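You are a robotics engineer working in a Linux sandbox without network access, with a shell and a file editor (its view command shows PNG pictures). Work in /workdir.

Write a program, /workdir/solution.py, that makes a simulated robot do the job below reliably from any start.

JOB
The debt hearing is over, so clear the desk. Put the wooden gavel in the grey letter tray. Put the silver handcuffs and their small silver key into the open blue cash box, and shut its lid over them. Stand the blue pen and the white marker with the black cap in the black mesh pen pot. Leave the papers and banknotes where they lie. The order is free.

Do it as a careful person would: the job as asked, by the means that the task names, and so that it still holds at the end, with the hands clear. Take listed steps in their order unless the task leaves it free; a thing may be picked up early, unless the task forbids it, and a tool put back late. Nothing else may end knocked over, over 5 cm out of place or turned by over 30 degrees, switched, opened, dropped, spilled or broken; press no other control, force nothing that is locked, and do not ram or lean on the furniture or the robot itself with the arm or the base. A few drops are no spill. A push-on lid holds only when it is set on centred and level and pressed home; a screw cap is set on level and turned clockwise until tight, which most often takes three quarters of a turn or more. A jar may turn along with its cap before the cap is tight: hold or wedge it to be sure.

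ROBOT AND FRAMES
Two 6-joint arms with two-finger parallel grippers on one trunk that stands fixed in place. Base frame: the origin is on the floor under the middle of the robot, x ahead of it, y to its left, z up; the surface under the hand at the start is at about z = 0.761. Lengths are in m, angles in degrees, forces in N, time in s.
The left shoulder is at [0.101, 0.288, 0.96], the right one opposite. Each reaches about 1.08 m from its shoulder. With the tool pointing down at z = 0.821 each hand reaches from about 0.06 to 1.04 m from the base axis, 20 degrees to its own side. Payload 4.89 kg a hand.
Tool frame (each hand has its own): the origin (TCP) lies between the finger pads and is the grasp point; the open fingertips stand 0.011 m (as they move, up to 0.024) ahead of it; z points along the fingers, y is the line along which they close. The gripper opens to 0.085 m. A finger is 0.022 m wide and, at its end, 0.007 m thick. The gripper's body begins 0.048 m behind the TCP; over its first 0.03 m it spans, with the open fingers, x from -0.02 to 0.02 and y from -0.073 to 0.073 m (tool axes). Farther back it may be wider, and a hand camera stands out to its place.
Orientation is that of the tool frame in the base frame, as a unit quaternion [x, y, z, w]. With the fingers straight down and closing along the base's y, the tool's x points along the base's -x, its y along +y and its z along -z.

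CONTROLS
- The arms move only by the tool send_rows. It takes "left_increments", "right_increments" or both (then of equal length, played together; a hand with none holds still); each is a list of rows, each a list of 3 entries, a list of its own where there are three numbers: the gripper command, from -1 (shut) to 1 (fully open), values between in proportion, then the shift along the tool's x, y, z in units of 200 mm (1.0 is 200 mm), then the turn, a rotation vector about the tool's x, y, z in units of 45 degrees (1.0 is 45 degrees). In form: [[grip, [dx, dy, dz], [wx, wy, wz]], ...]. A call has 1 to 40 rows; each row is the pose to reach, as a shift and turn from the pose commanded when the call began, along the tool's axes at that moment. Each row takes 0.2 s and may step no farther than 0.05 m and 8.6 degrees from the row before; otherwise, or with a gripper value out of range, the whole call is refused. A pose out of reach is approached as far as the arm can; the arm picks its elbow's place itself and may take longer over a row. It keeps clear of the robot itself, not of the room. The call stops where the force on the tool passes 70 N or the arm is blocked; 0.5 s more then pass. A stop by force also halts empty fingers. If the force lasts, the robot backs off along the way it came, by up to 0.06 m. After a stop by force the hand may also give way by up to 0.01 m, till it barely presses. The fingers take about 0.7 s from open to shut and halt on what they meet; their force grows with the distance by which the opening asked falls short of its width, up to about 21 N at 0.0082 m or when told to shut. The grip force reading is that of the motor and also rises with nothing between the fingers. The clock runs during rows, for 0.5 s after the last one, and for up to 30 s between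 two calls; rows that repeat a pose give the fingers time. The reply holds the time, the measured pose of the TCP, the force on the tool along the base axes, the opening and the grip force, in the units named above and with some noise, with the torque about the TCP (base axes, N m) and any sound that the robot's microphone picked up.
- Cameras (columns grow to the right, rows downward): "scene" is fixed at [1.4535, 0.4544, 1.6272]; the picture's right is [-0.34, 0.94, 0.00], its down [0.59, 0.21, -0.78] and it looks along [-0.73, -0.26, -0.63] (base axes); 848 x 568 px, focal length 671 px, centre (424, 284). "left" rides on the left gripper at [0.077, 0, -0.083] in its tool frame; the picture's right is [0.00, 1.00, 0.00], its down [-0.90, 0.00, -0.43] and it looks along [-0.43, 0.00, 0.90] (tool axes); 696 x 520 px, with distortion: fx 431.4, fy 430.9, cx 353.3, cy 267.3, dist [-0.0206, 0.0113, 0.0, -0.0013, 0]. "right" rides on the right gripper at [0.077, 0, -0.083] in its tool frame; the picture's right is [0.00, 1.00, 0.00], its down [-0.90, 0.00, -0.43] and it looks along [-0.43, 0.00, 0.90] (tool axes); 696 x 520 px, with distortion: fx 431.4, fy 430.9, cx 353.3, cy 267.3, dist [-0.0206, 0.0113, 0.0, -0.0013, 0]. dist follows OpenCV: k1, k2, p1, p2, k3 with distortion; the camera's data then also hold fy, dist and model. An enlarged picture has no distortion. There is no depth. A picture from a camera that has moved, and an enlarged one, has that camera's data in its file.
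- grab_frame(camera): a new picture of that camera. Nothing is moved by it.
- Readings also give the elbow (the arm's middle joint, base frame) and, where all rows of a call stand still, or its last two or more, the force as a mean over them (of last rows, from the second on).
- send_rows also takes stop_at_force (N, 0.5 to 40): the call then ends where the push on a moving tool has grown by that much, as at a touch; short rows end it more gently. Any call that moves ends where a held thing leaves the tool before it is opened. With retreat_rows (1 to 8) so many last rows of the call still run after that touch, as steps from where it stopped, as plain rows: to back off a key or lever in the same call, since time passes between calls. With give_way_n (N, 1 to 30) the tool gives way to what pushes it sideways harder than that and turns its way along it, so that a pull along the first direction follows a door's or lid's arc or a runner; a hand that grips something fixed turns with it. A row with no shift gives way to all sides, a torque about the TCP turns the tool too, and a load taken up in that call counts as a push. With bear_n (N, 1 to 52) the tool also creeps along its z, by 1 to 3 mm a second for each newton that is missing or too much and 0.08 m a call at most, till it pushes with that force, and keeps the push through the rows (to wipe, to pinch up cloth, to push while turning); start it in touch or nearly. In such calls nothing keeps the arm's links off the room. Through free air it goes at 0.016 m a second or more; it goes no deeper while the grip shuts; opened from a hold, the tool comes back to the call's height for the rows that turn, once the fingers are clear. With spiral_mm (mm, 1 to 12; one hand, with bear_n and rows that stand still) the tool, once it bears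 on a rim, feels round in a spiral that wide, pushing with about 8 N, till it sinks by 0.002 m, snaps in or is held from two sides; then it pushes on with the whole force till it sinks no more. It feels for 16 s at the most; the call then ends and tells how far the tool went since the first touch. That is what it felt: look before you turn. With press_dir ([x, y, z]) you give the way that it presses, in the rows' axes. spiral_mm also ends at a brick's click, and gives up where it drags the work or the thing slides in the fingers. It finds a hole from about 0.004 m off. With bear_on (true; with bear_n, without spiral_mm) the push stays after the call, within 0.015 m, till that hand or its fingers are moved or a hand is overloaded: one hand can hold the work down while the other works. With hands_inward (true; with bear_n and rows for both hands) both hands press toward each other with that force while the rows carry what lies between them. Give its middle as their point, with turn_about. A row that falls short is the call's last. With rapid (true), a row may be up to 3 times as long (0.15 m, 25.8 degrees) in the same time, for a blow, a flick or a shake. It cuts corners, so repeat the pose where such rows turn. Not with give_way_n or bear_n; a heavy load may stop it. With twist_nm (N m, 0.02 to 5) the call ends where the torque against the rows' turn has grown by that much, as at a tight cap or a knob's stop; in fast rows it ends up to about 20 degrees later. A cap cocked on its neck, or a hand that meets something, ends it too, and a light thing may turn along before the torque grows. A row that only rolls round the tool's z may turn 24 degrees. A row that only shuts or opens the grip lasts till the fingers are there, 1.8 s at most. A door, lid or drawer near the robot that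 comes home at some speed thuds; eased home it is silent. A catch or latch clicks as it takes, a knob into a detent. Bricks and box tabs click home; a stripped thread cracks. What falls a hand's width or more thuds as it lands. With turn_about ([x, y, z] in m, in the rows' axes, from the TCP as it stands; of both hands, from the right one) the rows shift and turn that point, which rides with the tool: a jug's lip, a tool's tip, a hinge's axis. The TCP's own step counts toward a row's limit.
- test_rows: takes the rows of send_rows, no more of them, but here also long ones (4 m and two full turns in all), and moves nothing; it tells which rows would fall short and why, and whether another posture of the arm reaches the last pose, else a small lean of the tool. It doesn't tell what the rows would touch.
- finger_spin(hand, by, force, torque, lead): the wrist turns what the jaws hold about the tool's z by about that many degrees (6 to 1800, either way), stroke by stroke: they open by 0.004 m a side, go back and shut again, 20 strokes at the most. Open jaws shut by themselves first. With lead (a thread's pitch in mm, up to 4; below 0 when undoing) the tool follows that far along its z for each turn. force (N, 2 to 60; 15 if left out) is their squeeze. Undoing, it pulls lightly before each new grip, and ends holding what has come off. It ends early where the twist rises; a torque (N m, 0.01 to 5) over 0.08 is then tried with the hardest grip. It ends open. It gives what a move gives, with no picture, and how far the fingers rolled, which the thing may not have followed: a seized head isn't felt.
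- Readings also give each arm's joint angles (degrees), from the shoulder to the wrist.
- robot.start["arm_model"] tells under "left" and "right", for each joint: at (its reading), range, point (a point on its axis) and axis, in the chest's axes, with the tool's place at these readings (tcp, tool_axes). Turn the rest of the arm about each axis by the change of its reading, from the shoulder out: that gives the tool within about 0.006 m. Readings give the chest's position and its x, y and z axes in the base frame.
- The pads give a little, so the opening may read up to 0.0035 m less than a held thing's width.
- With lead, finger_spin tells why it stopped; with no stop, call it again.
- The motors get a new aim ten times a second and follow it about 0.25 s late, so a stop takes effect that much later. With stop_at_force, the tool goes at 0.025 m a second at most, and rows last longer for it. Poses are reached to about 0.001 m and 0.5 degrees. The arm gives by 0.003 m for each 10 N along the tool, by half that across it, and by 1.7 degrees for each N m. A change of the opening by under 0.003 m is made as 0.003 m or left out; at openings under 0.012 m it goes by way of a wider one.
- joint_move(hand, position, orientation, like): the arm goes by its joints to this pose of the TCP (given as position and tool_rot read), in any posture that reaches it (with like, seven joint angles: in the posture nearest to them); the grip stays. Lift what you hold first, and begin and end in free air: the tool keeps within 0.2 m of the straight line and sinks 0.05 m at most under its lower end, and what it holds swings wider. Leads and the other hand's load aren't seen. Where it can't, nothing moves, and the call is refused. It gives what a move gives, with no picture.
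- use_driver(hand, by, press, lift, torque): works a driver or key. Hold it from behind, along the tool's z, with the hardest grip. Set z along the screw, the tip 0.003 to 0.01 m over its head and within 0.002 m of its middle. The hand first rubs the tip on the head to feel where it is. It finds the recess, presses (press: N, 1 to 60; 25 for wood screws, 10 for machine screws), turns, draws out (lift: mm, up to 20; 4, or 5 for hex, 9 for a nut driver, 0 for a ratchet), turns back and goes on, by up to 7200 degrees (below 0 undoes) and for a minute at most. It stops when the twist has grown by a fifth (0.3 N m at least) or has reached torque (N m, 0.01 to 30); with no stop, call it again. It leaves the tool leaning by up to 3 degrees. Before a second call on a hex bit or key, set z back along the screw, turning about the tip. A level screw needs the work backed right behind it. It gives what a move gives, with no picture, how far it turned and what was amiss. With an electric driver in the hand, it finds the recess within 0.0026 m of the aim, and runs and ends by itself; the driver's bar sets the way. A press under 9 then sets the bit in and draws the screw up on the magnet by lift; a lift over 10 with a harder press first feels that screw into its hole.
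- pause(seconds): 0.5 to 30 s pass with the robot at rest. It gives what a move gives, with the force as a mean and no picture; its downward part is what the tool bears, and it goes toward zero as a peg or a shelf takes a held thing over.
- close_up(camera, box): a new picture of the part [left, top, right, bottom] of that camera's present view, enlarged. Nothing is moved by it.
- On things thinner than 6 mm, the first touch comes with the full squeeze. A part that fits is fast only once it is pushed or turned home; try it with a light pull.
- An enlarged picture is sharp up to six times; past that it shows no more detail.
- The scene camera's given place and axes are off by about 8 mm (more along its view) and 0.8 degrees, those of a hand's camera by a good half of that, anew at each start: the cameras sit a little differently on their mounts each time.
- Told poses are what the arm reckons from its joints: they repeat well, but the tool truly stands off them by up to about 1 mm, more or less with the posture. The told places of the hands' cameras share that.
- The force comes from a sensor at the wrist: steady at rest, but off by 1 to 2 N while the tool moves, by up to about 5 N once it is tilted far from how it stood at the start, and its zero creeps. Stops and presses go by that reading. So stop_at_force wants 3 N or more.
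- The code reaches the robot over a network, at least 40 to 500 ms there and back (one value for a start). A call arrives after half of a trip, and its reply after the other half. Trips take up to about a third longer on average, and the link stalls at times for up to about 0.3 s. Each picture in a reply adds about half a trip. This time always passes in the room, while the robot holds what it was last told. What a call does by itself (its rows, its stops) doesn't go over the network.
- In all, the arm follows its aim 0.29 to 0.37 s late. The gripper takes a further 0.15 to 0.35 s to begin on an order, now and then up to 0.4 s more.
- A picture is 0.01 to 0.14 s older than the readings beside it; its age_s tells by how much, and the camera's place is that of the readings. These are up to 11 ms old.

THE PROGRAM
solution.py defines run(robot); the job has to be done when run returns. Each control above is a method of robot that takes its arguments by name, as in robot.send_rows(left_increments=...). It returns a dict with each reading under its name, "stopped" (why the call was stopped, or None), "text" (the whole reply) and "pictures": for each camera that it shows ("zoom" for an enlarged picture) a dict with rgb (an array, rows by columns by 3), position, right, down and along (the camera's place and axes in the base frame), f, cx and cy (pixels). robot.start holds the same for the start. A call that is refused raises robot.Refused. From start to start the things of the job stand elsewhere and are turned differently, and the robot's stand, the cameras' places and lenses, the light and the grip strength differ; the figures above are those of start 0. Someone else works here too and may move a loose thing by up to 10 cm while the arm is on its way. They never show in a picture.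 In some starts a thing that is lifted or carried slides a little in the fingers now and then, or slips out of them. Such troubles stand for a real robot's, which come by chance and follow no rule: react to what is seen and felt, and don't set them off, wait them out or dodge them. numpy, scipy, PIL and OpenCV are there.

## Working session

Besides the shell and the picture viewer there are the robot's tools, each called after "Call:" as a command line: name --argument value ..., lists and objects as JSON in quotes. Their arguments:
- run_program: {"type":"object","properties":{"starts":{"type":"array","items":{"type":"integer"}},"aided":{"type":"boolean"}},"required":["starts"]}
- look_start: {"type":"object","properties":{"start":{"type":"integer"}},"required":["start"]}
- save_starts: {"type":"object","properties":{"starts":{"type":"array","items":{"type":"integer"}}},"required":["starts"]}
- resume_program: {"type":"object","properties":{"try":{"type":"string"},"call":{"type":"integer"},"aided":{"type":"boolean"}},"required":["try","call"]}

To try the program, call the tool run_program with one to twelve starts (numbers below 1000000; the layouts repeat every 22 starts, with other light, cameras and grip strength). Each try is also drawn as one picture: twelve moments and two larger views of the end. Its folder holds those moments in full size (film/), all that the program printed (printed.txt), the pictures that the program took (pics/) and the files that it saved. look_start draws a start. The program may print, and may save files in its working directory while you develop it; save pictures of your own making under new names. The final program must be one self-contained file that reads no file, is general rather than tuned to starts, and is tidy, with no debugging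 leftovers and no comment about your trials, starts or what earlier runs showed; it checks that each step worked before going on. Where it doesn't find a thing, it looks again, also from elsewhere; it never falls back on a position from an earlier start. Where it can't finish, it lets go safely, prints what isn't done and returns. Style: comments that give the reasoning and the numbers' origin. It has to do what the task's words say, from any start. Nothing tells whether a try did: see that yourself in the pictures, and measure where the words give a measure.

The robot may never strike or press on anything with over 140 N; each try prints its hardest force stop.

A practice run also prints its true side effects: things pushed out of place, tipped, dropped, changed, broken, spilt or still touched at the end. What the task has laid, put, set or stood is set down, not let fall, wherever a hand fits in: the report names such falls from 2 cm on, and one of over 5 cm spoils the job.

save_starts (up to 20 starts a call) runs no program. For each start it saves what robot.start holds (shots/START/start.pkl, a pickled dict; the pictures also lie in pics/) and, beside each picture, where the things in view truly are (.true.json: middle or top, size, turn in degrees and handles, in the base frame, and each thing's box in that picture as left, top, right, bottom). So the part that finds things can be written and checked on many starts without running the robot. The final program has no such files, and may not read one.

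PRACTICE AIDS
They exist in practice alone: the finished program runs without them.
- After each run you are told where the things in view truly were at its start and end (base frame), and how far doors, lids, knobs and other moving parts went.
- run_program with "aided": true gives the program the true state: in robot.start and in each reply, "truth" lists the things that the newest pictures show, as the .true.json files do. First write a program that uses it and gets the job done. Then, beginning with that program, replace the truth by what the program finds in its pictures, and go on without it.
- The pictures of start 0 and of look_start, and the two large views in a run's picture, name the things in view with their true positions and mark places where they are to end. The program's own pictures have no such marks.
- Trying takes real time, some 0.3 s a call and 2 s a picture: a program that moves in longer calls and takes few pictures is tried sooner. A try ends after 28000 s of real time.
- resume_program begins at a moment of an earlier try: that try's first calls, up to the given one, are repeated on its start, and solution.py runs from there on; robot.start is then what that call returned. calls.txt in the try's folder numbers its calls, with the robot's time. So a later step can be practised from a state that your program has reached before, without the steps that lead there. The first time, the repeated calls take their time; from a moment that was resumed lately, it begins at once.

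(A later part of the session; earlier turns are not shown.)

```bash
cd /workdir/dev && ls -la && cat p1_arm.py
```

```text
total 7316
drwxr-xr-x 2 agent agent    4096 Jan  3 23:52 .
drwxr-xr-x 7 agent agent    4096 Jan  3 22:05 ..
-rw-r--r-- 1 agent agent    4416 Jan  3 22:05 explore1.py
-rw-r--r-- 1 agent agent    1301 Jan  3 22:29 lib.py
-rw-r--r-- 1 agent agent 1278639 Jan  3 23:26 m1.png
-rw-r--r-- 1 agent agent 1916946 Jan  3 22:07 m2.png
-rw-r--r-- 1 agent agent 4108370 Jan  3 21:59 m3.png
-rw-r--r-- 1 agent agent     816 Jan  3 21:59 mont.py
-rw-r--r-- 1 agent agent   17358 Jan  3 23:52 p1_arm.py
-rw-r--r-- 1 agent agent    9150 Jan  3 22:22 p2a_view.py
-rw-r--r-- 1 agent agent   12138 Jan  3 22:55 p2b_find.py
-rw-r--r-- 1 agent agent   22614 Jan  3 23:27 p3_job.py
-rw-r--r-- 1 agent agent     417 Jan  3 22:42 show.py
-rw-r--r-- 1 agent agent     471 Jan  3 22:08 showlog.py
-rw-r--r-- 1 agent agent     788 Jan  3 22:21 t_cal.py
-rw-r--r-- 1 agent agent     704 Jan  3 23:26 t_dbg.py
-rw-r--r-- 1 agent agent    2728 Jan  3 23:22 t_dry.py
-rw-r--r-- 1 agent agent    1258 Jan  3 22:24 t_find.py
-rw-r--r-- 1 agent agent    1491 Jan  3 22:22 t_ortho.py
-rw-r--r-- 1 agent agent    1259 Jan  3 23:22 t_plan.py
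-rw-r--r-- 1 agent agent     687 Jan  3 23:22 t_why.py
-rw-r--r-- 1 agent agent     507 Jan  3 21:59 table.py
-rwxr-xr-x 1 agent agent     335 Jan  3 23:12 tr.sh
-rw-r--r-- 1 agent agent    1282 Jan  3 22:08 x2.py
-rw-r--r-- 1 agent agent    3637 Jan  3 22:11 x3.py
-rw-r--r-- 1 agent agent     654 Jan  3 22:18 x4.py
-rw-r--r-- 1 agent agent    1616 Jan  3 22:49 x5.py
-rw-r--r-- 1 agent agent     935 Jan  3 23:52 x6.py
-rw-r--r-- 1 agent agent    1710 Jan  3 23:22 x_aided.py
-rw-r--r-- 1 agent agent    1986 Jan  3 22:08 x_common.py
-rw-r--r-- 1 agent agent    2500 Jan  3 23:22 x_spy.py
import collections
import itertools

import cv2
import numpy as np
from scipy import ndimage, optimize
from scipy.spatial.distance import cdist
from scipy.spatial.transform import Rotation

X, Y, Z = np.eye(3)
SIDE = {"left": 1, "right": -1}
OTHER = {"left": "right", "right": "left"}
DESK_LOW, DESK_HIGH = (0.17, -0.95), (1.2, 0.85)  # corners of the part of the desk within reach


class Setback(Exception):
    """A step did not work out; the message says what was seen or felt."""


# ---------------------------------------------------------------------------
# Poses: 4 x 4 matrices; lengths in m, angles in degrees
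# ---------------------------------------------------------------------------

def unit(v):
    v = np.asarray(v, float)
    return v / np.maximum(np.linalg.norm(v, axis=-1, keepdims=True), 1e-12)


def frame(axes, origin):
    pose = np.eye(4)
    pose[:3, :3], pose[:3, 3] = axes, origin
    return pose


def shift(x=0.0, y=0.0, z=0.0):
    return frame(np.eye(3), (x, y, z))


def turn(axis, degrees):
    return frame(cv2.Rodrigues(unit(axis) * np.radians(degrees))[0], 0.0)


def inverse(pose):
    return frame(pose[:3, :3].T, -pose[:3, :3].T @ pose[:3, 3])


def carry(pose, points):
    """Points given in the frame `pose`, as seen from outside it."""
    return np.asarray(points, float) @ pose[:3, :3].T + pose[:3, 3]


def heading(v):
    return float(np.degrees(np.arctan2(v[1], v[0])))


def wrap(degrees, period=360.0):
    return (degrees + period / 2) % period - period / 2


def apart(a, b):
    """Distance and angle between two poses."""
    cosine = (np.trace(a[:3, :3].T @ b[:3, :3]) - 1) / 2
    return np.linalg.norm(a[:3, 3] - b[:3, 3]), np.degrees(np.arccos(np.clip(cosine, -1, 1)))


def blend(a, b, share):
    step = Rotation.from_matrix(a[:3, :3].T @ b[:3, :3]).as_rotvec() * share
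    return frame(a[:3, :3] @ cv2.Rodrigues(step)[0], a[:3, 3] + share * (b[:3, 3] - a[:3, 3]))


def lean_of(pose):
    """How far the fingers point away from straight down."""
    return np.degrees(np.arccos(np.clip(-pose[..., 2, 2], -1, 1)))


DOWN = turn(Y, 180)  # fingers down, closing along y, camera on the -x side


# ---------------------------------------------------------------------------
# Arm and hand model
# ---------------------------------------------------------------------------

# Link lengths and the sideways offset of the wrist, worked out from the joint
# axes in robot.start["arm_model"]. The two arms mirror each other.
SHOULDER = np.array([0.06, 0.42, 0.96])
UPPER_ARM, FOREARM, WRIST_OFFSET, WRIST_LINK, WRIST_TO_TCP = 0.425, 0.392, 0.134, 0.100, 0.242
FULL_OPENING = 0.085
# Camera on the hand, from the data sheet; its axes are picture right, down, along.
CAMERA = shift(0.077, 0, -0.083) @ turn(Y, -25.5) @ turn(Z, 90)


def shoulder(hand):
    return SHOULDER * (1, SIDE[hand], 1)


def tip_reach(opening):
    """How far the fingertips stand ahead of the TCP. They swing on an arc whose
    0.057 m radius gives the data sheet's 0.011 m when open and 0.024 m when shut."""
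    return np.sqrt(0.057 ** 2 - (opening / 2 - 0.0055) ** 2) - 0.0325


def posture(hand, poses):
    """Inverse kinematics for the elbow-up posture that the arms start in.

    Gives for each pose the angles (swing, shoulder, elbow, pitch of the wrist
    link, sideways bend, roll), whether they are comfortably within the joints'
    ranges, and balls (x, y, z, radius) that cover the arm.
    """
    poses = np.reshape(poses, (-1, 4, 4))
    side, base = SIDE[hand], shoulder(hand)
    tool_x, tool_z = poses[:, :3, 0], poses[:, :3, 2]
    wrist = poses[:, :3, 3] - WRIST_TO_TCP * tool_z - base
    spread = np.maximum(np.hypot(wrist[:, 0], wrist[:, 1]), WRIST_OFFSET)
    swing = np.arctan2(wrist[:, 1], wrist[:, 0]) + side * np.arcsin(WRIST_OFFSET / spread)
    out = np.stack([np.cos(swing), np.sin(swing), 0 * swing], 1)
    across = np.cross(Z, out)
    link = unit(np.cross(tool_z, across))
    pitch = wrap(np.degrees(np.arctan2((link * out).sum(1), link[:, 2])) - 90) + 90
    bend = np.degrees(np.arcsin(np.clip((tool_z * across).sum(1), -1, 1)))
    roll = np.degrees(np.arctan2((np.cross(tool_x, link) * tool_z).sum(1), -(link * tool_x).sum(1)))
    knuckle = wrist - WRIST_LINK * link
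    far, high = (knuckle * out).sum(1), knuckle[:, 2]
    cosine = (far ** 2 + high ** 2 - UPPER_ARM ** 2 - FOREARM ** 2) / (2 * UPPER_ARM * FOREARM)
    fold = np.arccos(np.clip(cosine, -1, 1))
    tip = np.arctan2(far, high) - np.arctan2(FOREARM * np.sin(fold), UPPER_ARM + FOREARM * np.cos(fold))
    angles = np.stack([*np.degrees([swing, tip, fold]), pitch, bend, roll], 1)

    # Besides the joints' ends, these bounds keep off the stretched elbow and the
    # straight wrist (both singular) and keep the hand from folding onto the forearm.
    first_wrist_joint = 90 + angles[:, 1] + angles[:, 2] - pitch
    good = ((angles[:, 2] > 14) & (angles[:, 2] < 156) & (angles[:, 1] > -50) & (spread > 0.2)
            & (np.abs(bend) < 62) & (np.abs(roll) < 171) & (np.abs(angles[:, 0]) < 100)
            & (first_wrist_joint > -30) & (first_wrist_joint < 188))

    elbow = UPPER_ARM * (np.sin(tip)[:, None] * out + np.cos(tip)[:, None] * Z)
    inward = -side * WRIST_OFFSET * across
    links = [(inward + 0.3 * elbow, inward + elbow, 5, 0.07), (elbow, knuckle - inward, 8, 0.052),
             (knuckle - 1.2 * inward, knuckle, 4, 0.052), (knuckle - 0.025 * link, wrist, 3, 0.052),
             (wrist - 0.025 * tool_z, wrist + 0.09 * tool_z, 4, 0.05)]
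    balls = [np.c_[base + a + share * (b - a), np.full(len(poses), radius)]
             for a, b, count, radius in links for share in np.linspace(0, 1, count)]
    return angles, good, np.stack(balls, 1)


def tool_axes(angles):
    swing, _, _, pitch, bend, roll = angles
    return (turn(Z, swing) @ turn(Y, pitch - 90) @ turn(X, bend) @ DOWN @ turn(Z, roll))[:3, :3]


def hand_balls(opening):
    """Balls in the tool frame that cover fingers, knuckles, body and camera."""
    half, tip = opening / 2, tip_reach(opening)
    balls = [(0, 0, -0.07, 0.026), (0, 0, -0.112, 0.042),
             (0.05, 0, -0.105, 0.022), (0.082, 0, -0.094, 0.03), (-0.048, 0, -0.105, 0.026)]
    for side in (-1, 1):
        balls += [(-0.006, side * (half + 0.0035), tip - 0.005, 0.007),
                  (0.006, side * (half + 0.0035), tip - 0.005, 0.007),
                  (0, side * (half + 0.004), tip - 0.018, 0.012),
                  (0, side * (half + 0.006), tip - 0.033, 0.013),
                  (0, side * (half + 0.014), tip - 0.052, 0.019),
                  (0, side * (half / 2 + 0.032), -0.066, 0.022),
                  (0, side * 0.042, -0.092, 0.024)]
    return np.array(balls)


def glide(hand, start, end):
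    """Poses from start to end. The wrist swings round the shoulder, which a straight line
    might pass too closely, and its angles are blended, so that the hand turns the way that
    its joints allow."""
    first, last = posture(hand, [start, end])[0]
    wrists = [(carry(pose, -WRIST_TO_TCP * Z) - shoulder(hand)) @ (1, 1j, 0) for pose in (start, end)]
    count = int(max(apart(start, end)[0] / 0.02, np.abs(last - first).max() / 5)) + 1
    path = []
    for share in np.arange(1, count) / count:
        mix = np.array([1 - share, share])
        wrist = mix @ np.abs(wrists) * np.exp(1j * mix @ np.angle(wrists))
        axes = tool_axes(mix @ [first, last])
        x, y, _ = shoulder(hand) + (wrist.real, wrist.imag, 0) + WRIST_TO_TCP * axes[:, 2]
        path.append(frame(axes, (x, y, mix @ [start[2, 3], end[2, 3]])))
    return path + [end]


def moved_balls(poses, balls):
    """Balls given in a moving frame, at each of its poses."""
    centres = np.einsum("nij,kj->nki", poses[:, :3, :3], balls[:, :3]) + poses[:, None, :3, 3]
    return np.dstack([centres, np.tile(balls[:, 3], (len(poses), 1))])


CLUTTER = 0.045  # twice the height of the clips, pens and sound block that lie about


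class Room:
    """What an arm keeps clear of: the desk top, named blocks on it, and the other arm,
    which the robot does not avoid by itself."""

    def __init__(self, desk):
        self.desk = desk
        self.blocks = {}  # name: [(pose of the middle, half sizes), ...]
        self.idle_arm = None

    def set_idle_arm(self, hand, pose):
        housing = [(*shoulder(hand), 0.1), (*(shoulder(hand) - 0.11 * Z), 0.09)]
        self.idle_arm = np.vstack([housing, posture(hand, pose)[2][0],
                                   moved_balls(pose[None], hand_balls(FULL_OPENING))[0]])

    def gap(self, balls, skip=()):
        """Smallest gap to the blocks for each set of balls (the last two axes of `balls`)."""
        gaps = np.ones(balls.shape[:-1])
        for name, blocks in self.blocks.items():
            for pose, half in blocks if name not in skip else ():
                over = np.abs(carry(inverse(pose), balls[..., :3])) - half
                gaps = np.minimum(gaps, np.linalg.norm(np.maximum(over, 0), axis=-1))
        return (gaps - balls[..., 3]).min(-1)

    def clearance(self, hand, poses, opening, load=None, skip=()):
        """Free room round arm, hand and load at each pose; -1 where out of reach.
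        Fingers and load are meant to come down to the desk, so it counts for neither."""
        poses = np.reshape(poses, (-1, 4, 4))
        _, good, arm = posture(hand, poses)
        arm[..., 3] += 0.01  # the arm's covers are only estimated
        local = hand_balls(opening)
        tool = moved_balls(poses, local if load is None else np.vstack([local, load]))
        bulky = np.hstack([arm, tool[:, np.flatnonzero(local[:, 3] > 0.015)]])
        every = np.hstack([arm, tool])
        to_idle = cdist(every[..., :3].reshape(-1, 3), self.idle_arm[:, :3]) - self.idle_arm[:, 3]
        gaps = np.minimum.reduce([self.gap(arm), self.gap(tool, skip),
                                  (bulky[..., 2] - bulky[..., 3]).min(1) - self.desk,
                                  (to_idle.min(1).reshape(len(poses), -1) - every[..., 3]).min(1) - 0.02])
        return np.where(good, gaps, -1.0)

    def headroom(self, poses, opening, load=None):
        """How far hand and load are above the small things that lie about on the desk."""
        balls = moved_balls(poses, np.vstack([hand_balls(opening), *([] if load is None else load)]))
        return (balls[..., 2] - balls[..., 3]).min(1) - self.desk - CLUTTER

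    def is_clear(self, hand, path, margin, opening, load, skip):
        """At its ends a path is as tight as they are; it has to climb out of them steeply."""
        gaps, headroom = self.clearance(hand, path, opening, load, skip), self.headroom(path, opening, load)
        ways = cdist(path[[0, -1], :2, 3], path[:, :2, 3])
        at_ends = gaps[[0, -1], None]
        least_gaps = (np.minimum(at_ends - 0.004, 0.6 * at_ends) + 0.2 * ways).min(0).clip(-0.05, margin)
        least_headroom = (headroom[[0, -1], None] - 0.02 + ways).min(0).clip(None, 0.01)
        return (gaps >= least_gaps)[1:].all() and (headroom >= least_headroom).all()

    def overflight(self, path, load, names):
        """Length of the way on which the load, if it slipped, could land on these blocks."""
        balls = moved_balls(path, load)
        balls[..., 2] = self.desk + 0.02
        gaps = self.gap(balls, set(self.blocks) - set(names))
        return np.linalg.norm(np.diff(path[:, :3, 3], axis=0), axis=1) @ np.clip(1.5 - gaps[1:] / 0.06, 0, 1)

    def routes(self, hand, start, end, opening, load=None, skip=(), spare=()):
        """Clear ways, best first, as legs up, across and down. The middle leg may bow to either
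        side. Low ways are preferred, and with a load those that pass beside the blocks named
        in `spare`, so that a slip does little harm."""
        lowest, found = min(start[2, 3], end[2, 3]), []
        aside = np.cross(Z, end[:3, 3] - start[:3, 3])
        for margin, bow in itertools.product((0.035, 0.018), (0, -0.2, 0.2, -0.4, 0.4)):
            for height in np.arange(lowest, max(lowest, self.desk + 0.56) + 0.01, 0.02):
                up, over = raised(hand, start, height), raised(hand, end, height)
                across = glide(hand, up, over)
                shares = np.arange(1, len(across) + 1) / len(across)
                legs = [glide(hand, start, up) if up is not start else [],
                        [shift(*(aside * bow * np.sin(np.pi * share))) @ pose for share, pose in zip(shares, across)],
                        glide(hand, over, end) if over is not end else []]
                path = np.array([start, *itertools.chain(*legs)])
                if self.is_clear(hand, path, margin, opening, load, skip):
                    cost = height + abs(bow) / 3 - 20 * margin
                    if load is not None:
                        cost += 2 * self.overflight(path, load, spare)
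                    found.append((cost, [leg for leg in legs if leg]))
                    break
            if found and load is None:
                break
        return [legs for _, legs in sorted(found, key=lambda option: option[0])]


def raised(hand, pose, height):
    """The pose lifted to a height, drawn toward the shoulder as far as reach demands."""
    if height <= pose[2, 3]:
        return pose
    inward = unit((shoulder(hand) - pose[:3, 3]) * (1, 1, 0))
    options = [shift(*(inward * pull + Z * (height - pose[2, 3]))) @ pose
               for pull in np.arange(0, 0.25, 0.01)]
    return options[int(np.argmax(posture(hand, options)[1]))]


# ---------------------------------------------------------------------------
# Driving the arms
# ---------------------------------------------------------------------------

class Arms:
    """Turns lists of poses into rows and keeps the latest readings."""

    ROW_TIME, MOST_ROWS = 0.2, 40
    FAST = 0.22  # m/s; a row may step 0.05 m, that is 0.25 m/s
    METRES_PER_DEGREE = 0.05 / 8.6  # the two row limits, to weigh turns against shifts

    def __init__(self, robot):
        self.robot = robot
        self.readings = robot.start
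        self.asked = {hand: self.opening(hand) for hand in SIDE}

    def pose(self, hand):
        axes = Rotation.from_quat(self.readings[hand + "_tool_rot"]).as_matrix()
        return frame(axes, self.readings[hand + "_position"])

    def opening(self, hand):
        return min(self.readings[hand + "_gripper_width"], FULL_OPENING)

    def rest(self, seconds=0.5):
        self.readings = self.robot.pause(seconds=seconds)

    def force(self, hand):
        """Mean force on the tool at rest, in base axes."""
        self.rest()
        return np.array(self.readings.get(hand + "_mean force", self.readings[hand + "_ft_force"]))

    def rows(self, hand, poses):
        grip = float(np.clip(2 * self.asked[hand] / FULL_OPENING - 1, -1, 1))
        rows, before = [], np.zeros(3)
        for step in inverse(self.pose(hand)) @ np.array(poses):
            vector = Rotation.from_matrix(step[:3, :3]).as_rotvec(degrees=True)
            if np.linalg.norm(vector - before) > 180:  # past a half turn, keep counting the same way
                vector -= 360 * unit(vector)
            rows.append([grip, (step[:3, 3] / 0.2).tolist(), (vector / 45).tolist()])
            before = vector
        return {hand + "_increments": rows}

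    def send(self, hand, poses, **options):
        """Play one pose a row. Gives the reason if the robot stopped on the way."""
        while len(poses):
            count = len(list(itertools.takewhile(lambda pose: apart(poses[0], pose)[1] < 150,
                                                 poses[:self.MOST_ROWS])))
            self.readings = self.robot.send_rows(**self.rows(hand, poses[:count]), **options)
            if self.readings["stopped"]:
                return self.readings["stopped"]
            poses = poses[count:]
        return None

    def paced(self, path, speed):
        """One pose a row along the path, easing in and out so that nothing held is flung."""
        steps = [max(way, angle * self.METRES_PER_DEGREE, 1e-6)
                 for way, angle in map(apart, path, path[1:])]
        marks = np.r_[0, np.cumsum(steps)]
        ease = 3 if speed > 0.06 else 1
        count = int(marks[-1] / (speed * self.ROW_TIME)) + ease
        pace = np.minimum(np.minimum(np.arange(count), np.arange(count)[::-1]) + 1, ease)
        places = np.interp(np.cumsum(pace) / pace.sum() * marks[-1], marks, np.arange(len(path)))
        indices = np.minimum(places.astype(int), len(path) - 2)
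        return [blend(path[i], path[i + 1], place - i) for i, place in zip(indices, places)]

    def follow(self, hand, legs, speed=FAST, **options):
        """Move along the legs, slowing between them because the lagging arm cuts corners."""
        poses = [self.pose(hand)]
        for leg in legs:
            poses += self.paced([poses[-1], *leg], speed)
        return self.send(hand, poses[1:], **options)

    def reaches(self, hand, path):
        """Ask the robot, which also knows its own body, whether it can follow the path."""
        picks = np.unique(np.linspace(0, len(path) - 1, 24).astype(int))
        reply = self.robot.test_rows(**self.rows(hand, [path[i] for i in picks]))
        return "fall short" not in reply["text"]

    def grip(self, hand, opening):
        self.asked[hand] = opening
        return self.send(hand, [self.pose(hand)] * 2)
```

```bash
cd /workdir/dev && cat p3_job.py
```

```text
# ---------------------------------------------------------------------------
# How each thing is taken and where it is set down
# ---------------------------------------------------------------------------

# pose: the tool in the thing's frame. opening: the fingers' gap on the way down.
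# width: what the gap reads when the thing is held.
Grip = collections.namedtuple("Grip", "pose opening width cost")
# way: the thing's poses, in the container's frame, from above it down to where it rests.
Berth = collections.namedtuple("Berth", "way cost")
# home: its container. load: balls round the carried thing, in its own frame.
Thing = collections.namedtuple("Thing", "home load grips berths")

FINGER_HALF_WIDTH = 0.011
HOVER = 0.045  # from here the camera sees the gripping place just past the fingertips
FLIPS = (0, 180)  # the camera may be on either side


def pinch(x, pitch, flip, opening=0.01):
    """A grip across a thing's length with the fingers' lowest corner on the desk at x."""
    return (shift(x) @ turn(Y, pitch) @ shift(-np.sign(pitch) * FINGER_HALF_WIDTH) @ turn(Z, flip)
            @ DOWN @ shift(z=-tip_reach(opening)))


def describe_key():
    """The fingers ride up over the thin ring and bit, and are as wide as the bare shaft is
    long. So they take the shaft with one corner only, or else the key from end to end."""
    grips = [Grip(pinch(x, pitch, flip), 0.02, 0.0036, abs(pitch) / 60)
             for x, pitch in ((-0.003, 22), (-0.005, 38), (-0.01, -24), (-0.008, -38)) for flip in FLIPS]
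    grips += [Grip(turn(Z, 90) @ pinch(0, 0, flip, 0.041), 0.051, 0.041, 1.5) for flip in FLIPS]
    berths = [Berth([shift(x, -0.02, z) @ turn(Z, yaw) for z in (BOX_RIM + 0.03, BOX_FLOOR)], abs(x) * 5)
              for x in (-0.05, 0, 0.05) for yaw in range(0, 360, 30)]
    return Thing("cash box", np.linspace((-0.012, 0, 0.009, 0.009), (0.012, 0, 0.009, 0.009), 2), grips, berths)


def laying(way):
    """Held by the middle link the cuffs hang 0.115 m down. Once they land, moving on
    sideways lays them over, where going straight down would leave them in a heap."""
    return [shift(way * x, 0, z) for x, z in
            ((-0.055, 0.2), (-0.055, 0.128), (-0.02, 0.099), (0.02, 0.059), (0.045, 0.019), (0.047, 0.002))]


def describe_handcuffs():
    """Taken by the chain, which keeps the fingers off the release levers on the locks."""
    grips = [Grip(turn(Z, yaw) @ pinch(np.sign(pitch) * 0.003, pitch, flip), 0.022, 0.006, (abs(pitch) + abs(yaw)) / 15)
             for pitch, yaw in ((0, 0), (-10, 0), (10, 0), *itertools.product((-25, 25), (0, -20, 20)))
             for flip in FLIPS]
    berths = [Berth([shift(0, -0.015, BOX_FLOOR) @ pose @ turn(Z, yaw) for pose in laying(way)], 0)
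              for way in (-1, 1) for yaw in FLIPS]
    return Thing("cash box", np.array([(0, 0, -0.04, 0.03), (0, 0, -0.085, 0.035)]), grips, berths)


def describe_gavel():
    """Taken by the sloping handle, just before or behind its bead, where it balances; the
    fingertips pass its axis by 12 mm. It lies so far out that the hand has to lean.
    Along the tray's diagonal it has 3 cm to spare on every side."""
    grips = [Grip(shift(x, 0, 0.024 - 0.105 * x) @ turn(Y, 6) @ turn(X, roll) @ turn(Y, pitch - 6) @ turn(Z, flip)
                  @ DOWN @ shift(z=0.012 - tip_reach(0.01)), 0.036, 0.012, (pitch ** 2 + 2 * roll ** 2) / 2000)
             for x, pitch in ((-0.034, -20), (-0.034, 0), (-0.071, 10), (-0.071, 25), (-0.071, 40))
             for roll in (0, -14, 14, -28, 28, -40, 40) for flip in FLIPS]
    berths = [Berth([shift(z=z) @ turn(Z, yaw + end) for z in (TRAY_RIM + 0.03, TRAY_FLOOR)], (28 - abs(yaw)) / 20)
              for yaw in (-28, -14, 0, 14, 28) for end in FLIPS]
    handle = np.linspace((-0.08, 0, 0.032, 0.012), (0.13, 0, 0.011, 0.012), 9)
    return Thing("letter tray", np.vstack([(GAVEL_HEAD, 0, 0.035, 0.036), handle]), grips, berths)


def describe_pen(length, radius):
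    """Taken near one end with the fingers slanting toward the other, the foot, so that the
    hand leans only moderately when the pen stands. It is set down already leaning, as it
    will stay, and its foot passes the rim near the middle of the pot."""
    grips = [Grip(turn(Z, end) @ pinch(0.026 - length / 2, -pitch, flip), 2 * radius + 0.014, 2 * radius,
                  abs(pitch - 28) / 40) for end in FLIPS for pitch in (15, 28, 42) for flip in FLIPS]
    berths = []
    for way, lean, aside in itertools.product(range(0, 360, 30), (8, 18), (-0.016, 0, 0.016)):
        attitude = turn(Y, 90 - lean) @ shift(-length / 2, 0, -radius)
        foot = np.tan(np.radians(lean)) * (POT_RIM - POT_FLOOR) / 2
        feet = [(0, aside / 2, POT_RIM + 0.04), (0, aside / 2, POT_RIM - 0.005),
                (foot / 3, aside, 0.7 * POT_RIM), (foot, aside, POT_FLOOR)]
        berths.append(Berth([turn(Z, way) @ shift(*place) @ attitude for place in feet],
                            (18 - lean) / 40 + abs(aside) * 20))
    load = np.linspace((radius - length / 2, 0, radius, radius), (length / 2 - radius, 0, radius, radius), 12)
    return Thing("pen pot", load, grips, berths)


THINGS = {"key": describe_key(), "handcuffs": describe_handcuffs(), "gavel": describe_gavel(),
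          "marker": describe_pen(0.135, 0.009), "pen": describe_pen(0.142, 0.005)}


def blocks_of(name, pose):
    """The room that a container or the gavel takes up."""
    def block(place, half_x, half_y, height):
        return pose @ place @ shift(z=height / 2), np.array([half_x, half_y, height / 2])

    def walls(half_x, half_y, height):
        return [wall for side in (-1, 1) for wall in (block(shift(side * half_x), 0.002, half_y, height),
                                                      block(shift(0, side * half_y), half_x, 0.002, height))]

    if name == "cash box":
        lid = HINGE @ turn(X, -LID_OPEN) @ shift(0, -LID_REACH / 2)
        return {name: walls(*BOX_HALF, BOX_RIM), "lid": [block(lid, BOX_HALF[0], LID_REACH / 2, LID_THICKNESS)]}
    if name == "letter tray":
        return {name: walls(*TRAY_HALF, TRAY_RIM)}
    if name == "pen pot":
        return {name: [block(turn(Z, yaw) @ shift(POT_RADIUS - 0.002), 0.002, 0.016, POT_RIM)
                       for yaw in range(0, 360, 45)]}
    if name == "gavel":
        return {name: [block(shift(GAVEL_HEAD), 0.023, 0.023, 0.07), block(shift(0.02), 0.12, 0.01, 0.035)]}
    return {}


def parked(hand):
    """High up on the arm's own side, where the other arm never has to go."""
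    return shift(0.22, 0.78 * SIDE[hand], 1.2) @ turn(Z, 75 * SIDE[hand]) @ DOWN


def camera_at(point, distance, way, lean, spin):
    """The tool pose from which the camera looks at a point, slanting by `lean` toward `way`."""
    return (shift(*point) @ turn(Z, way) @ turn(Y, -lean) @ turn(Z, spin) @ shift(z=distance)
            @ DOWN @ turn(Z, 90) @ inverse(CAMERA))


# Views that together cover one arm's half of the desk: x, y, distance, way, lean, spin.
SURVEY = [(0.40, 0.50, 0.52, 0, 0, 30), (0.42, 0.15, 0.52, -30, 0, 0), (0.55, -0.12, 0.5, -40, 20, 30),
          (0.88, 0.03, 0.44, -25, 22, 120), (0.78, 0.45, 0.48, 0, 10, 90)]


def lid_path(box, along, tilt, slant, flip):
    """Tool poses that shut the lid with the open fingers astride its front edge.

    First the hand swings with the lid. Past upright the lid sinks onto the lower finger;
    from there the hand keeps its tilt and lets it down until that finger just clears the rim.
    """
    path = []
    for angle in np.linspace(LID_OPEN, 8, 25):
        edge = carry(box @ HINGE @ turn(X, -angle), (along, -LID_REACH, 0))
        axes = (box @ turn(X, min(90 - angle, tilt)))[:3, :3]
        # The edge's distance from the lower finger, and from that finger's tip.
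        play = np.interp(angle, (60, LID_OPEN), (0, (LID_GAP - LID_THICKNESS) / 2))
        depth = np.interp(angle, (10, 60), (0.015, 0.024))
        path.append(frame(axes, edge) @ shift(0, LID_GAP / 2 - play, -depth) @ pinch(0, slant, flip, LID_GAP))
    return path


LID_GAP = 0.07


# ---------------------------------------------------------------------------
# The job
# ---------------------------------------------------------------------------

class Job:
    HAND_OVER = 8.0
    TOUCH = 4.0  # N; just above the force sensor's wander in motion

    def __init__(self, robot):
        self.robot, self.arms = robot, Arms(robot)
        self.mounts = {hand: np.eye(4) for hand in SIDE}
        self.room = Room(0.761)
        self.places = {}
        self.hand, self.load = "left", None
        self.failed_grips = collections.Counter()

    # Moving -----------------------------------------------------------------

    @property
    def tool(self):
        return self.arms.pose(self.hand)

    def use(self, hand):
        """Work with this hand from now on, with the other one out of the way."""
        for self.hand in (OTHER[hand], hand):
            self.room.set_idle_arm(OTHER[self.hand], self.arms.pose(OTHER[self.hand]))
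            if self.hand != hand and apart(self.tool, parked(self.hand))[0] > 0.02:
                self.go(parked(self.hand))

    def move(self, *legs, speed=0.05):
        stopped = self.arms.follow(self.hand, legs, speed)
        if stopped:
            raise Setback("the arm was stopped: " + stopped)

    def go(self, *poses, skip=(), spare=()):
        """Travel to the first of the poses to which there is a clear way."""
        routes = (legs for pose in poses for legs in self.room.routes(
            self.hand, self.tool, pose, self.arms.opening(self.hand), self.load, skip, spare))
        legs = next((legs for legs in routes if self.arms.reaches(self.hand, np.concatenate(legs))), None)
        if legs is None:
            raise Setback("there is no clear way for the arm")
        self.move(*legs, speed=Arms.FAST if self.load is None else 0.14)
        way, angle = apart(self.tool, legs[-1][-1])
        if way > 0.008 or angle > 4:
            raise Setback("the hand fell short of its goal")

    def open_to(self, opening):
        if opening != self.arms.asked[self.hand]:
            self.arms.grip(self.hand, opening)

    def feel(self, path, force=TOUCH, speed=0.024):
        """Move gently along the path; tells whether the tool touched something."""
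        stopped = self.arms.follow(self.hand, [path], speed, stop_at_force=force)
        if stopped and "force" not in stopped:
            raise Setback("the arm was stopped: " + stopped)
        return bool(stopped)

    def rise(self, height, speed=0.05):
        self.move([raised(self.hand, self.tool, self.tool[2, 3] + height)], speed=speed)

    def strain(self, hand, poses, opening, load=None, skip=()):
        """For each pose a cost that grows near obstacles and joint limits; inf if impossible."""
        gaps = self.room.clearance(hand, poses, opening, load, skip)
        _, _, elbow, _, bend, roll = np.abs(posture(hand, poses)[0].T)
        cost = (3 * ramp(gaps, 0.035, 0) ** 2 + ramp(elbow, 40, 14) + ramp(elbow, 140, 156)
                + ramp(bend, 35, 62) + 0.5 * ramp(roll, 130, 171))
        return np.where(gaps > 0.002, cost, np.inf)

    # Looking ----------------------------------------------------------------

    def snap(self):
        picture = self.robot.grab_frame(camera=self.hand)["pictures"][self.hand]
        return View(self.hand, picture, self.arms.opening(self.hand), self.mounts)

    def survey(self):
        views = []
        for hand, side in SIDE.items():
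            self.use(hand)
            self.open_to(0)  # shut fingers hide least
            for x, y, distance, way, lean, spin in SURVEY:
                self.go(camera_at((x, side * y, self.room.desk), distance, side * way, lean, side * spin))
                views.append(self.snap())
        return views

    def look(self, point, distance, earlier=(), inside=()):
        """One more view of a point, from a side that the earlier ones did not have, so that
        the arm's shadow and the glare fall elsewhere. The point is put 10 degrees above the
        picture's middle, well clear of the fingers."""
        aim = CAMERA @ turn(X, -10) @ inverse(CAMERA)
        poses = np.array([camera_at(point, distance * far, way, lean, spin - way) @ aim
                          for far in (1, 1.3) for lean in (0, 18, 34)
                          for way in range(0, 360 if lean else 1, 45) for spin in range(0, 360, 30)])
        eyes = (poses @ CAMERA)[:, :3, 3]
        sight = np.dstack([np.linspace(point, eyes, 20, axis=1)[:, 2:], np.zeros((len(eyes), 18))])
        angles = posture(self.hand, poses)[0] - posture(self.hand, self.tool)[0]
        cost = (self.strain(self.hand, poses, self.arms.opening(self.hand), self.load)
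                + 9 * (self.room.clearance(self.hand, poses, self.arms.opening(self.hand), self.load) < 0.04)
                + 9 * (self.room.headroom(poses, 0, self.load) < 0)
                + 4 * ramp(self.room.gap(sight, inside), 0.02, 0)
                + np.linalg.norm(eyes - point - distance * Z, axis=1) / distance + np.abs(angles).max(1) / 200)
        for view in earlier:
            cost += ramp(np.linalg.norm(eyes - view.pose[:3, 3], axis=1), 0.6 * distance, 0) * 2
            cost += ramp((poses @ CAMERA)[:, :3, 0] @ view.pose[:3, 0], 0.5, 1) * 0.6
        self.go(*(poses[i] for i in np.argsort(cost)[:8] if np.isfinite(cost[i])))
        self.open_to(0)
        return self.snap()

    def untidiness(self, points):
        """0 where the survey saw nothing but bare wood within 4 cm, up to 1 elsewhere."""
        grid = Grid(DESK_LOW, DESK_HIGH, BARE_DESK.step)
        maps = BARE_DESK.evidence(self.overview, grid, self.room.desk)
        untidy = cv2.dilate(blur(np.abs(maps["edge", 0]) + 0.3 * (1 - maps["wood", 0]), 2), np.ones((21, 21), np.uint8))
        cells = (points - grid.low) / grid.step
        return ndimage.map_coordinates(untidy, [cells[..., 1], cells[..., 0]], order=1, cval=1)

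    def note(self, name, pose):
        self.places[name] = pose
        self.room.blocks.update(blocks_of(name, pose))

    # Taking and setting down ------------------------------------------------

    def berth_costs(self, hand, name, held, ways):
        """How hard each way of setting down is for a thing held by the tool pose `held`."""
        costs = self.strain(hand, ways @ held, 0.035, skip=(name,))
        gaps = self.room.gap(moved_balls(ways.reshape(-1, 4, 4), THINGS[name].load),
                             (name, THINGS[name].home))
        return (costs + 3 * ramp(gaps, 0.008, -0.005)).reshape(len(ways), -1).max(1)

    def best_berth(self, hand, name, held):
        """The cost and the tool poses of the easiest way into the thing's container."""
        thing = THINGS[name]
        ways = self.places[thing.home] @ np.array([berth.way for berth in thing.berths])
        costs = self.berth_costs(hand, name, held, ways) + [berth.cost for berth in thing.berths]
        return costs.min(), list(ways[costs.argmin()] @ held)

    def best_grip(self, name, place, hands=tuple(SIDE)):
        """Cost, hand and number of the grip that suits both ends of the trip best. A hand that
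        can only take the thing, but not reach its container, costs HAND_OVER more."""
        options = [(np.inf, self.hand, 0)]
        for hand in hands:
            self.room.set_idle_arm(OTHER[hand], parked(OTHER[hand]))
            for number, grip in enumerate(THINGS[name].grips):
                at = place @ grip.pose
                cost = grip.cost + self.strain(hand, [at, shift(z=HOVER) @ at], grip.opening, skip=(name,)).max()
                if np.isfinite(cost):
                    cost += min(self.best_berth(hand, name, self.in_hand(name, grip))[0], self.HAND_OVER)
                    options.append((cost + self.failed_grips[name, number], hand, number))
        self.room.set_idle_arm(OTHER[self.hand], self.arms.pose(OTHER[self.hand]))
        return min(options)

    @staticmethod
    def in_hand(name, grip):
        """A pen may go in either end first; its frame is turned so that +x is the foot."""
        reverse = THINGS[name].home == "pen pot" and grip.pose[0, 3] > 0
        return turn(Z, 180) @ grip.pose if reverse else grip.pose

    def check_held(self, name, grip):
        gap = self.arms.opening(self.hand)
        if gap < 0.001 or abs(gap - grip.width) > 0.007:
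            raise Setback(f"the fingers stand {gap:.4f} m apart, not on the {name}")

    def take(self, name):
        thing = THINGS[name]
        self.use(self.best_grip(name, self.places[name])[1])
        views = self.sight(name)
        cost, hand, number = self.best_grip(name, self.places[name])
        if not np.isfinite(cost):
            raise Setback(f"neither hand can get at the {name}")
        grip = thing.grips[number]
        self.use(hand)
        self.open_to(grip.opening)
        self.go(shift(z=HOVER) @ self.places[name] @ grip.pose, skip=(name,))
        self.confirm(name, views)
        at = self.places[name] @ grip.pose
        self.failed_grips[name, number] += 1
        self.move([shift(z=HOVER - 0.01) @ at])
        if name == "gavel":
            if self.feel([at]):
                raise Setback("the fingers met something beside the gavel")
        else:
            if self.feel([shift(z=0.006) @ at]) or not self.feel([shift(z=-0.01) @ at], speed=0.008):
                raise Setback(f"the fingers did not come down on the desk beside the {name}")
            # The fingertips advance as they shut; the key is too thin for any more room under them.
            lift = tip_reach(grip.width) - tip_reach(grip.opening) + (0 if name == "key" else 0.0005)
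            self.move([shift(z=lift) @ self.tool])
        if grip.width > 0.012:  # met at speed, a light thing squirts out from under the pads
            self.open_to(grip.width + 0.002)
            self.open_to(grip.width - 0.0011)
        self.open_to(0)
        self.check_held(name, grip)
        self.load = moved_balls(inverse(grip.pose)[None], thing.load)[0]
        self.room.blocks.pop(name, None)
        self.rise(HOVER)
        self.check_held(name, grip)
        self.failed_grips[name, number] -= 1
        return grip

    def put(self, name, grip):
        held = self.in_hand(name, grip)
        cost, way = self.best_berth(self.hand, name, held)
        if not np.isfinite(cost):
            return self.hand_over(name, grip)
        self.go(way[0], spare={"cash box", "lid", "letter tray", "pen pot"} - {THINGS[name].home})
        self.confirm(THINGS[name].home, [])
        way = self.best_berth(self.hand, name, held)[1]
        self.set_down(name, grip, way)
        return True

    def set_down(self, name, grip, way):
        self.go(way[0])
        self.check_held(name, grip)
        force = 6 if name == "handcuffs" else 3
        touched = self.feel([*way[1:-1], shift(z=0.008) @ way[-1]], force)
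        touched = touched or self.feel([shift(z=-0.012) @ way[-1]], 3, 0.008)
        self.landed(name, touched, self.tool[2, 3] - way[-1][2, 3])
        self.open_to(self.arms.opening(self.hand) + 0.018)
        self.load = None
        back = self.tool @ shift(z=-0.03)
        self.move([back, shift(z=0.04) @ back])

    def hand_over(self, name, grip):
        """Set the thing down on a bare part of the desk that both hands reach."""
        held, load = self.in_hand(name, grip), THINGS[name].load
        spots = np.array([shift(x, y, self.room.desk) @ turn(Z, yaw) for x in np.arange(0.35, 0.86, 0.03)
                          for y in np.arange(-0.24, 0.25, 0.03) for yaw in range(0, 360, 30)])
        way = np.array(laying(1) if name == "handcuffs" else [shift(z=0.1), np.eye(4)])
        print_ = moved_balls(spots, np.linspace((-0.09, 0, 0, 0), (0.06, 0, 0, 0), 6) if name == "handcuffs" else load)
        costs = (self.berth_costs(self.hand, name, held, spots[:, None] @ way)
                 + 10 * self.untidiness(print_[..., :2]).max(1) + 9 * ramp(self.room.gap(print_), 0.07, 0.02))
        for i in np.argsort(costs)[:60]:
            if np.isfinite(costs[i]) and self.best_grip(name, spots[i], [OTHER[self.hand]])[0] < 3:
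                self.set_down(name, grip, list(spots[i] @ way @ held))
                self.note(name, spots[i])
                return False
        raise Setback(f"there is no bare spot to hand the {name} over")

    # The lid ----------------------------------------------------------------

    def best_lid_path(self):
        box, options = self.places["cash box"], []
        for hand in SIDE:
            self.room.set_idle_arm(OTHER[hand], parked(OTHER[hand]))
            for along, tilt, slant, flip in itertools.product((-0.09, -0.04, 0.04, 0.09), (55, 45, 35),
                                                              (0, -20, 20, -40, 40), (0, 180)):
                path = lid_path(box, along, tilt, slant, flip)
                path = [path[0] @ shift(z=-0.05), *path, shift(*(-0.03 * box[:3, 1])) @ path[-1]]
                cost = self.strain(hand, path, LID_GAP, skip=("cash box", "lid")).max()
                options.append((cost + abs(along) * 5 + (55 - tilt) / 20 + abs(slant) / 40, hand, path, along, (tilt, slant)))
        self.room.set_idle_arm(OTHER[self.hand], self.arms.pose(OTHER[self.hand]))
        return min(options, key=lambda option: option[0])

    def shut_lid(self):
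        self.sight("cash box")
        cost, hand, path = self.best_lid_path()[:3]
        if not np.isfinite(cost):
            raise Setback("neither hand can follow the lid")
        self.use(hand)
        self.open_to(LID_GAP)
        self.go(path[0])
        if self.feel(path[1:2]):
            raise Setback("a finger came down on the lid's edge")
        self.move(path[2:-1], speed=0.06)
        self.move(path[-1:], speed=0.015)
        box = self.places["cash box"]
        self.room.blocks["lid"] = [(box @ shift(z=BOX_TOP / 2), np.array([*BOX_HALF, BOX_TOP / 2]))]
        self.rise(0.07)
        self.open_to(0)
        poses = np.array([box @ shift(x, -0.062, BOX_TOP) @ turn(Z, yaw) @ DOWN @ shift(z=-tip_reach(0))
                          for x in (0,) for yaw in range(0, 360, 30)])
        at = poses[np.argmin(self.strain(hand, poses, 0, skip=("lid",))
                             + np.abs(posture(hand, poses)[0] - posture(hand, self.tool)[0]).max(1) / 200)]
        self.go(shift(z=0.03) @ at)
        self.feel([shift(z=-0.01) @ at], speed=0.012)
        self.landed("lid", True, self.tool[2, 3] - at[2, 3])
        self.feel([shift(z=-0.015) @ at], 15, 0.006)
        self.landed("lid", True, self.tool[2, 3] - at[2, 3])
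        self.rise(0.05)
```

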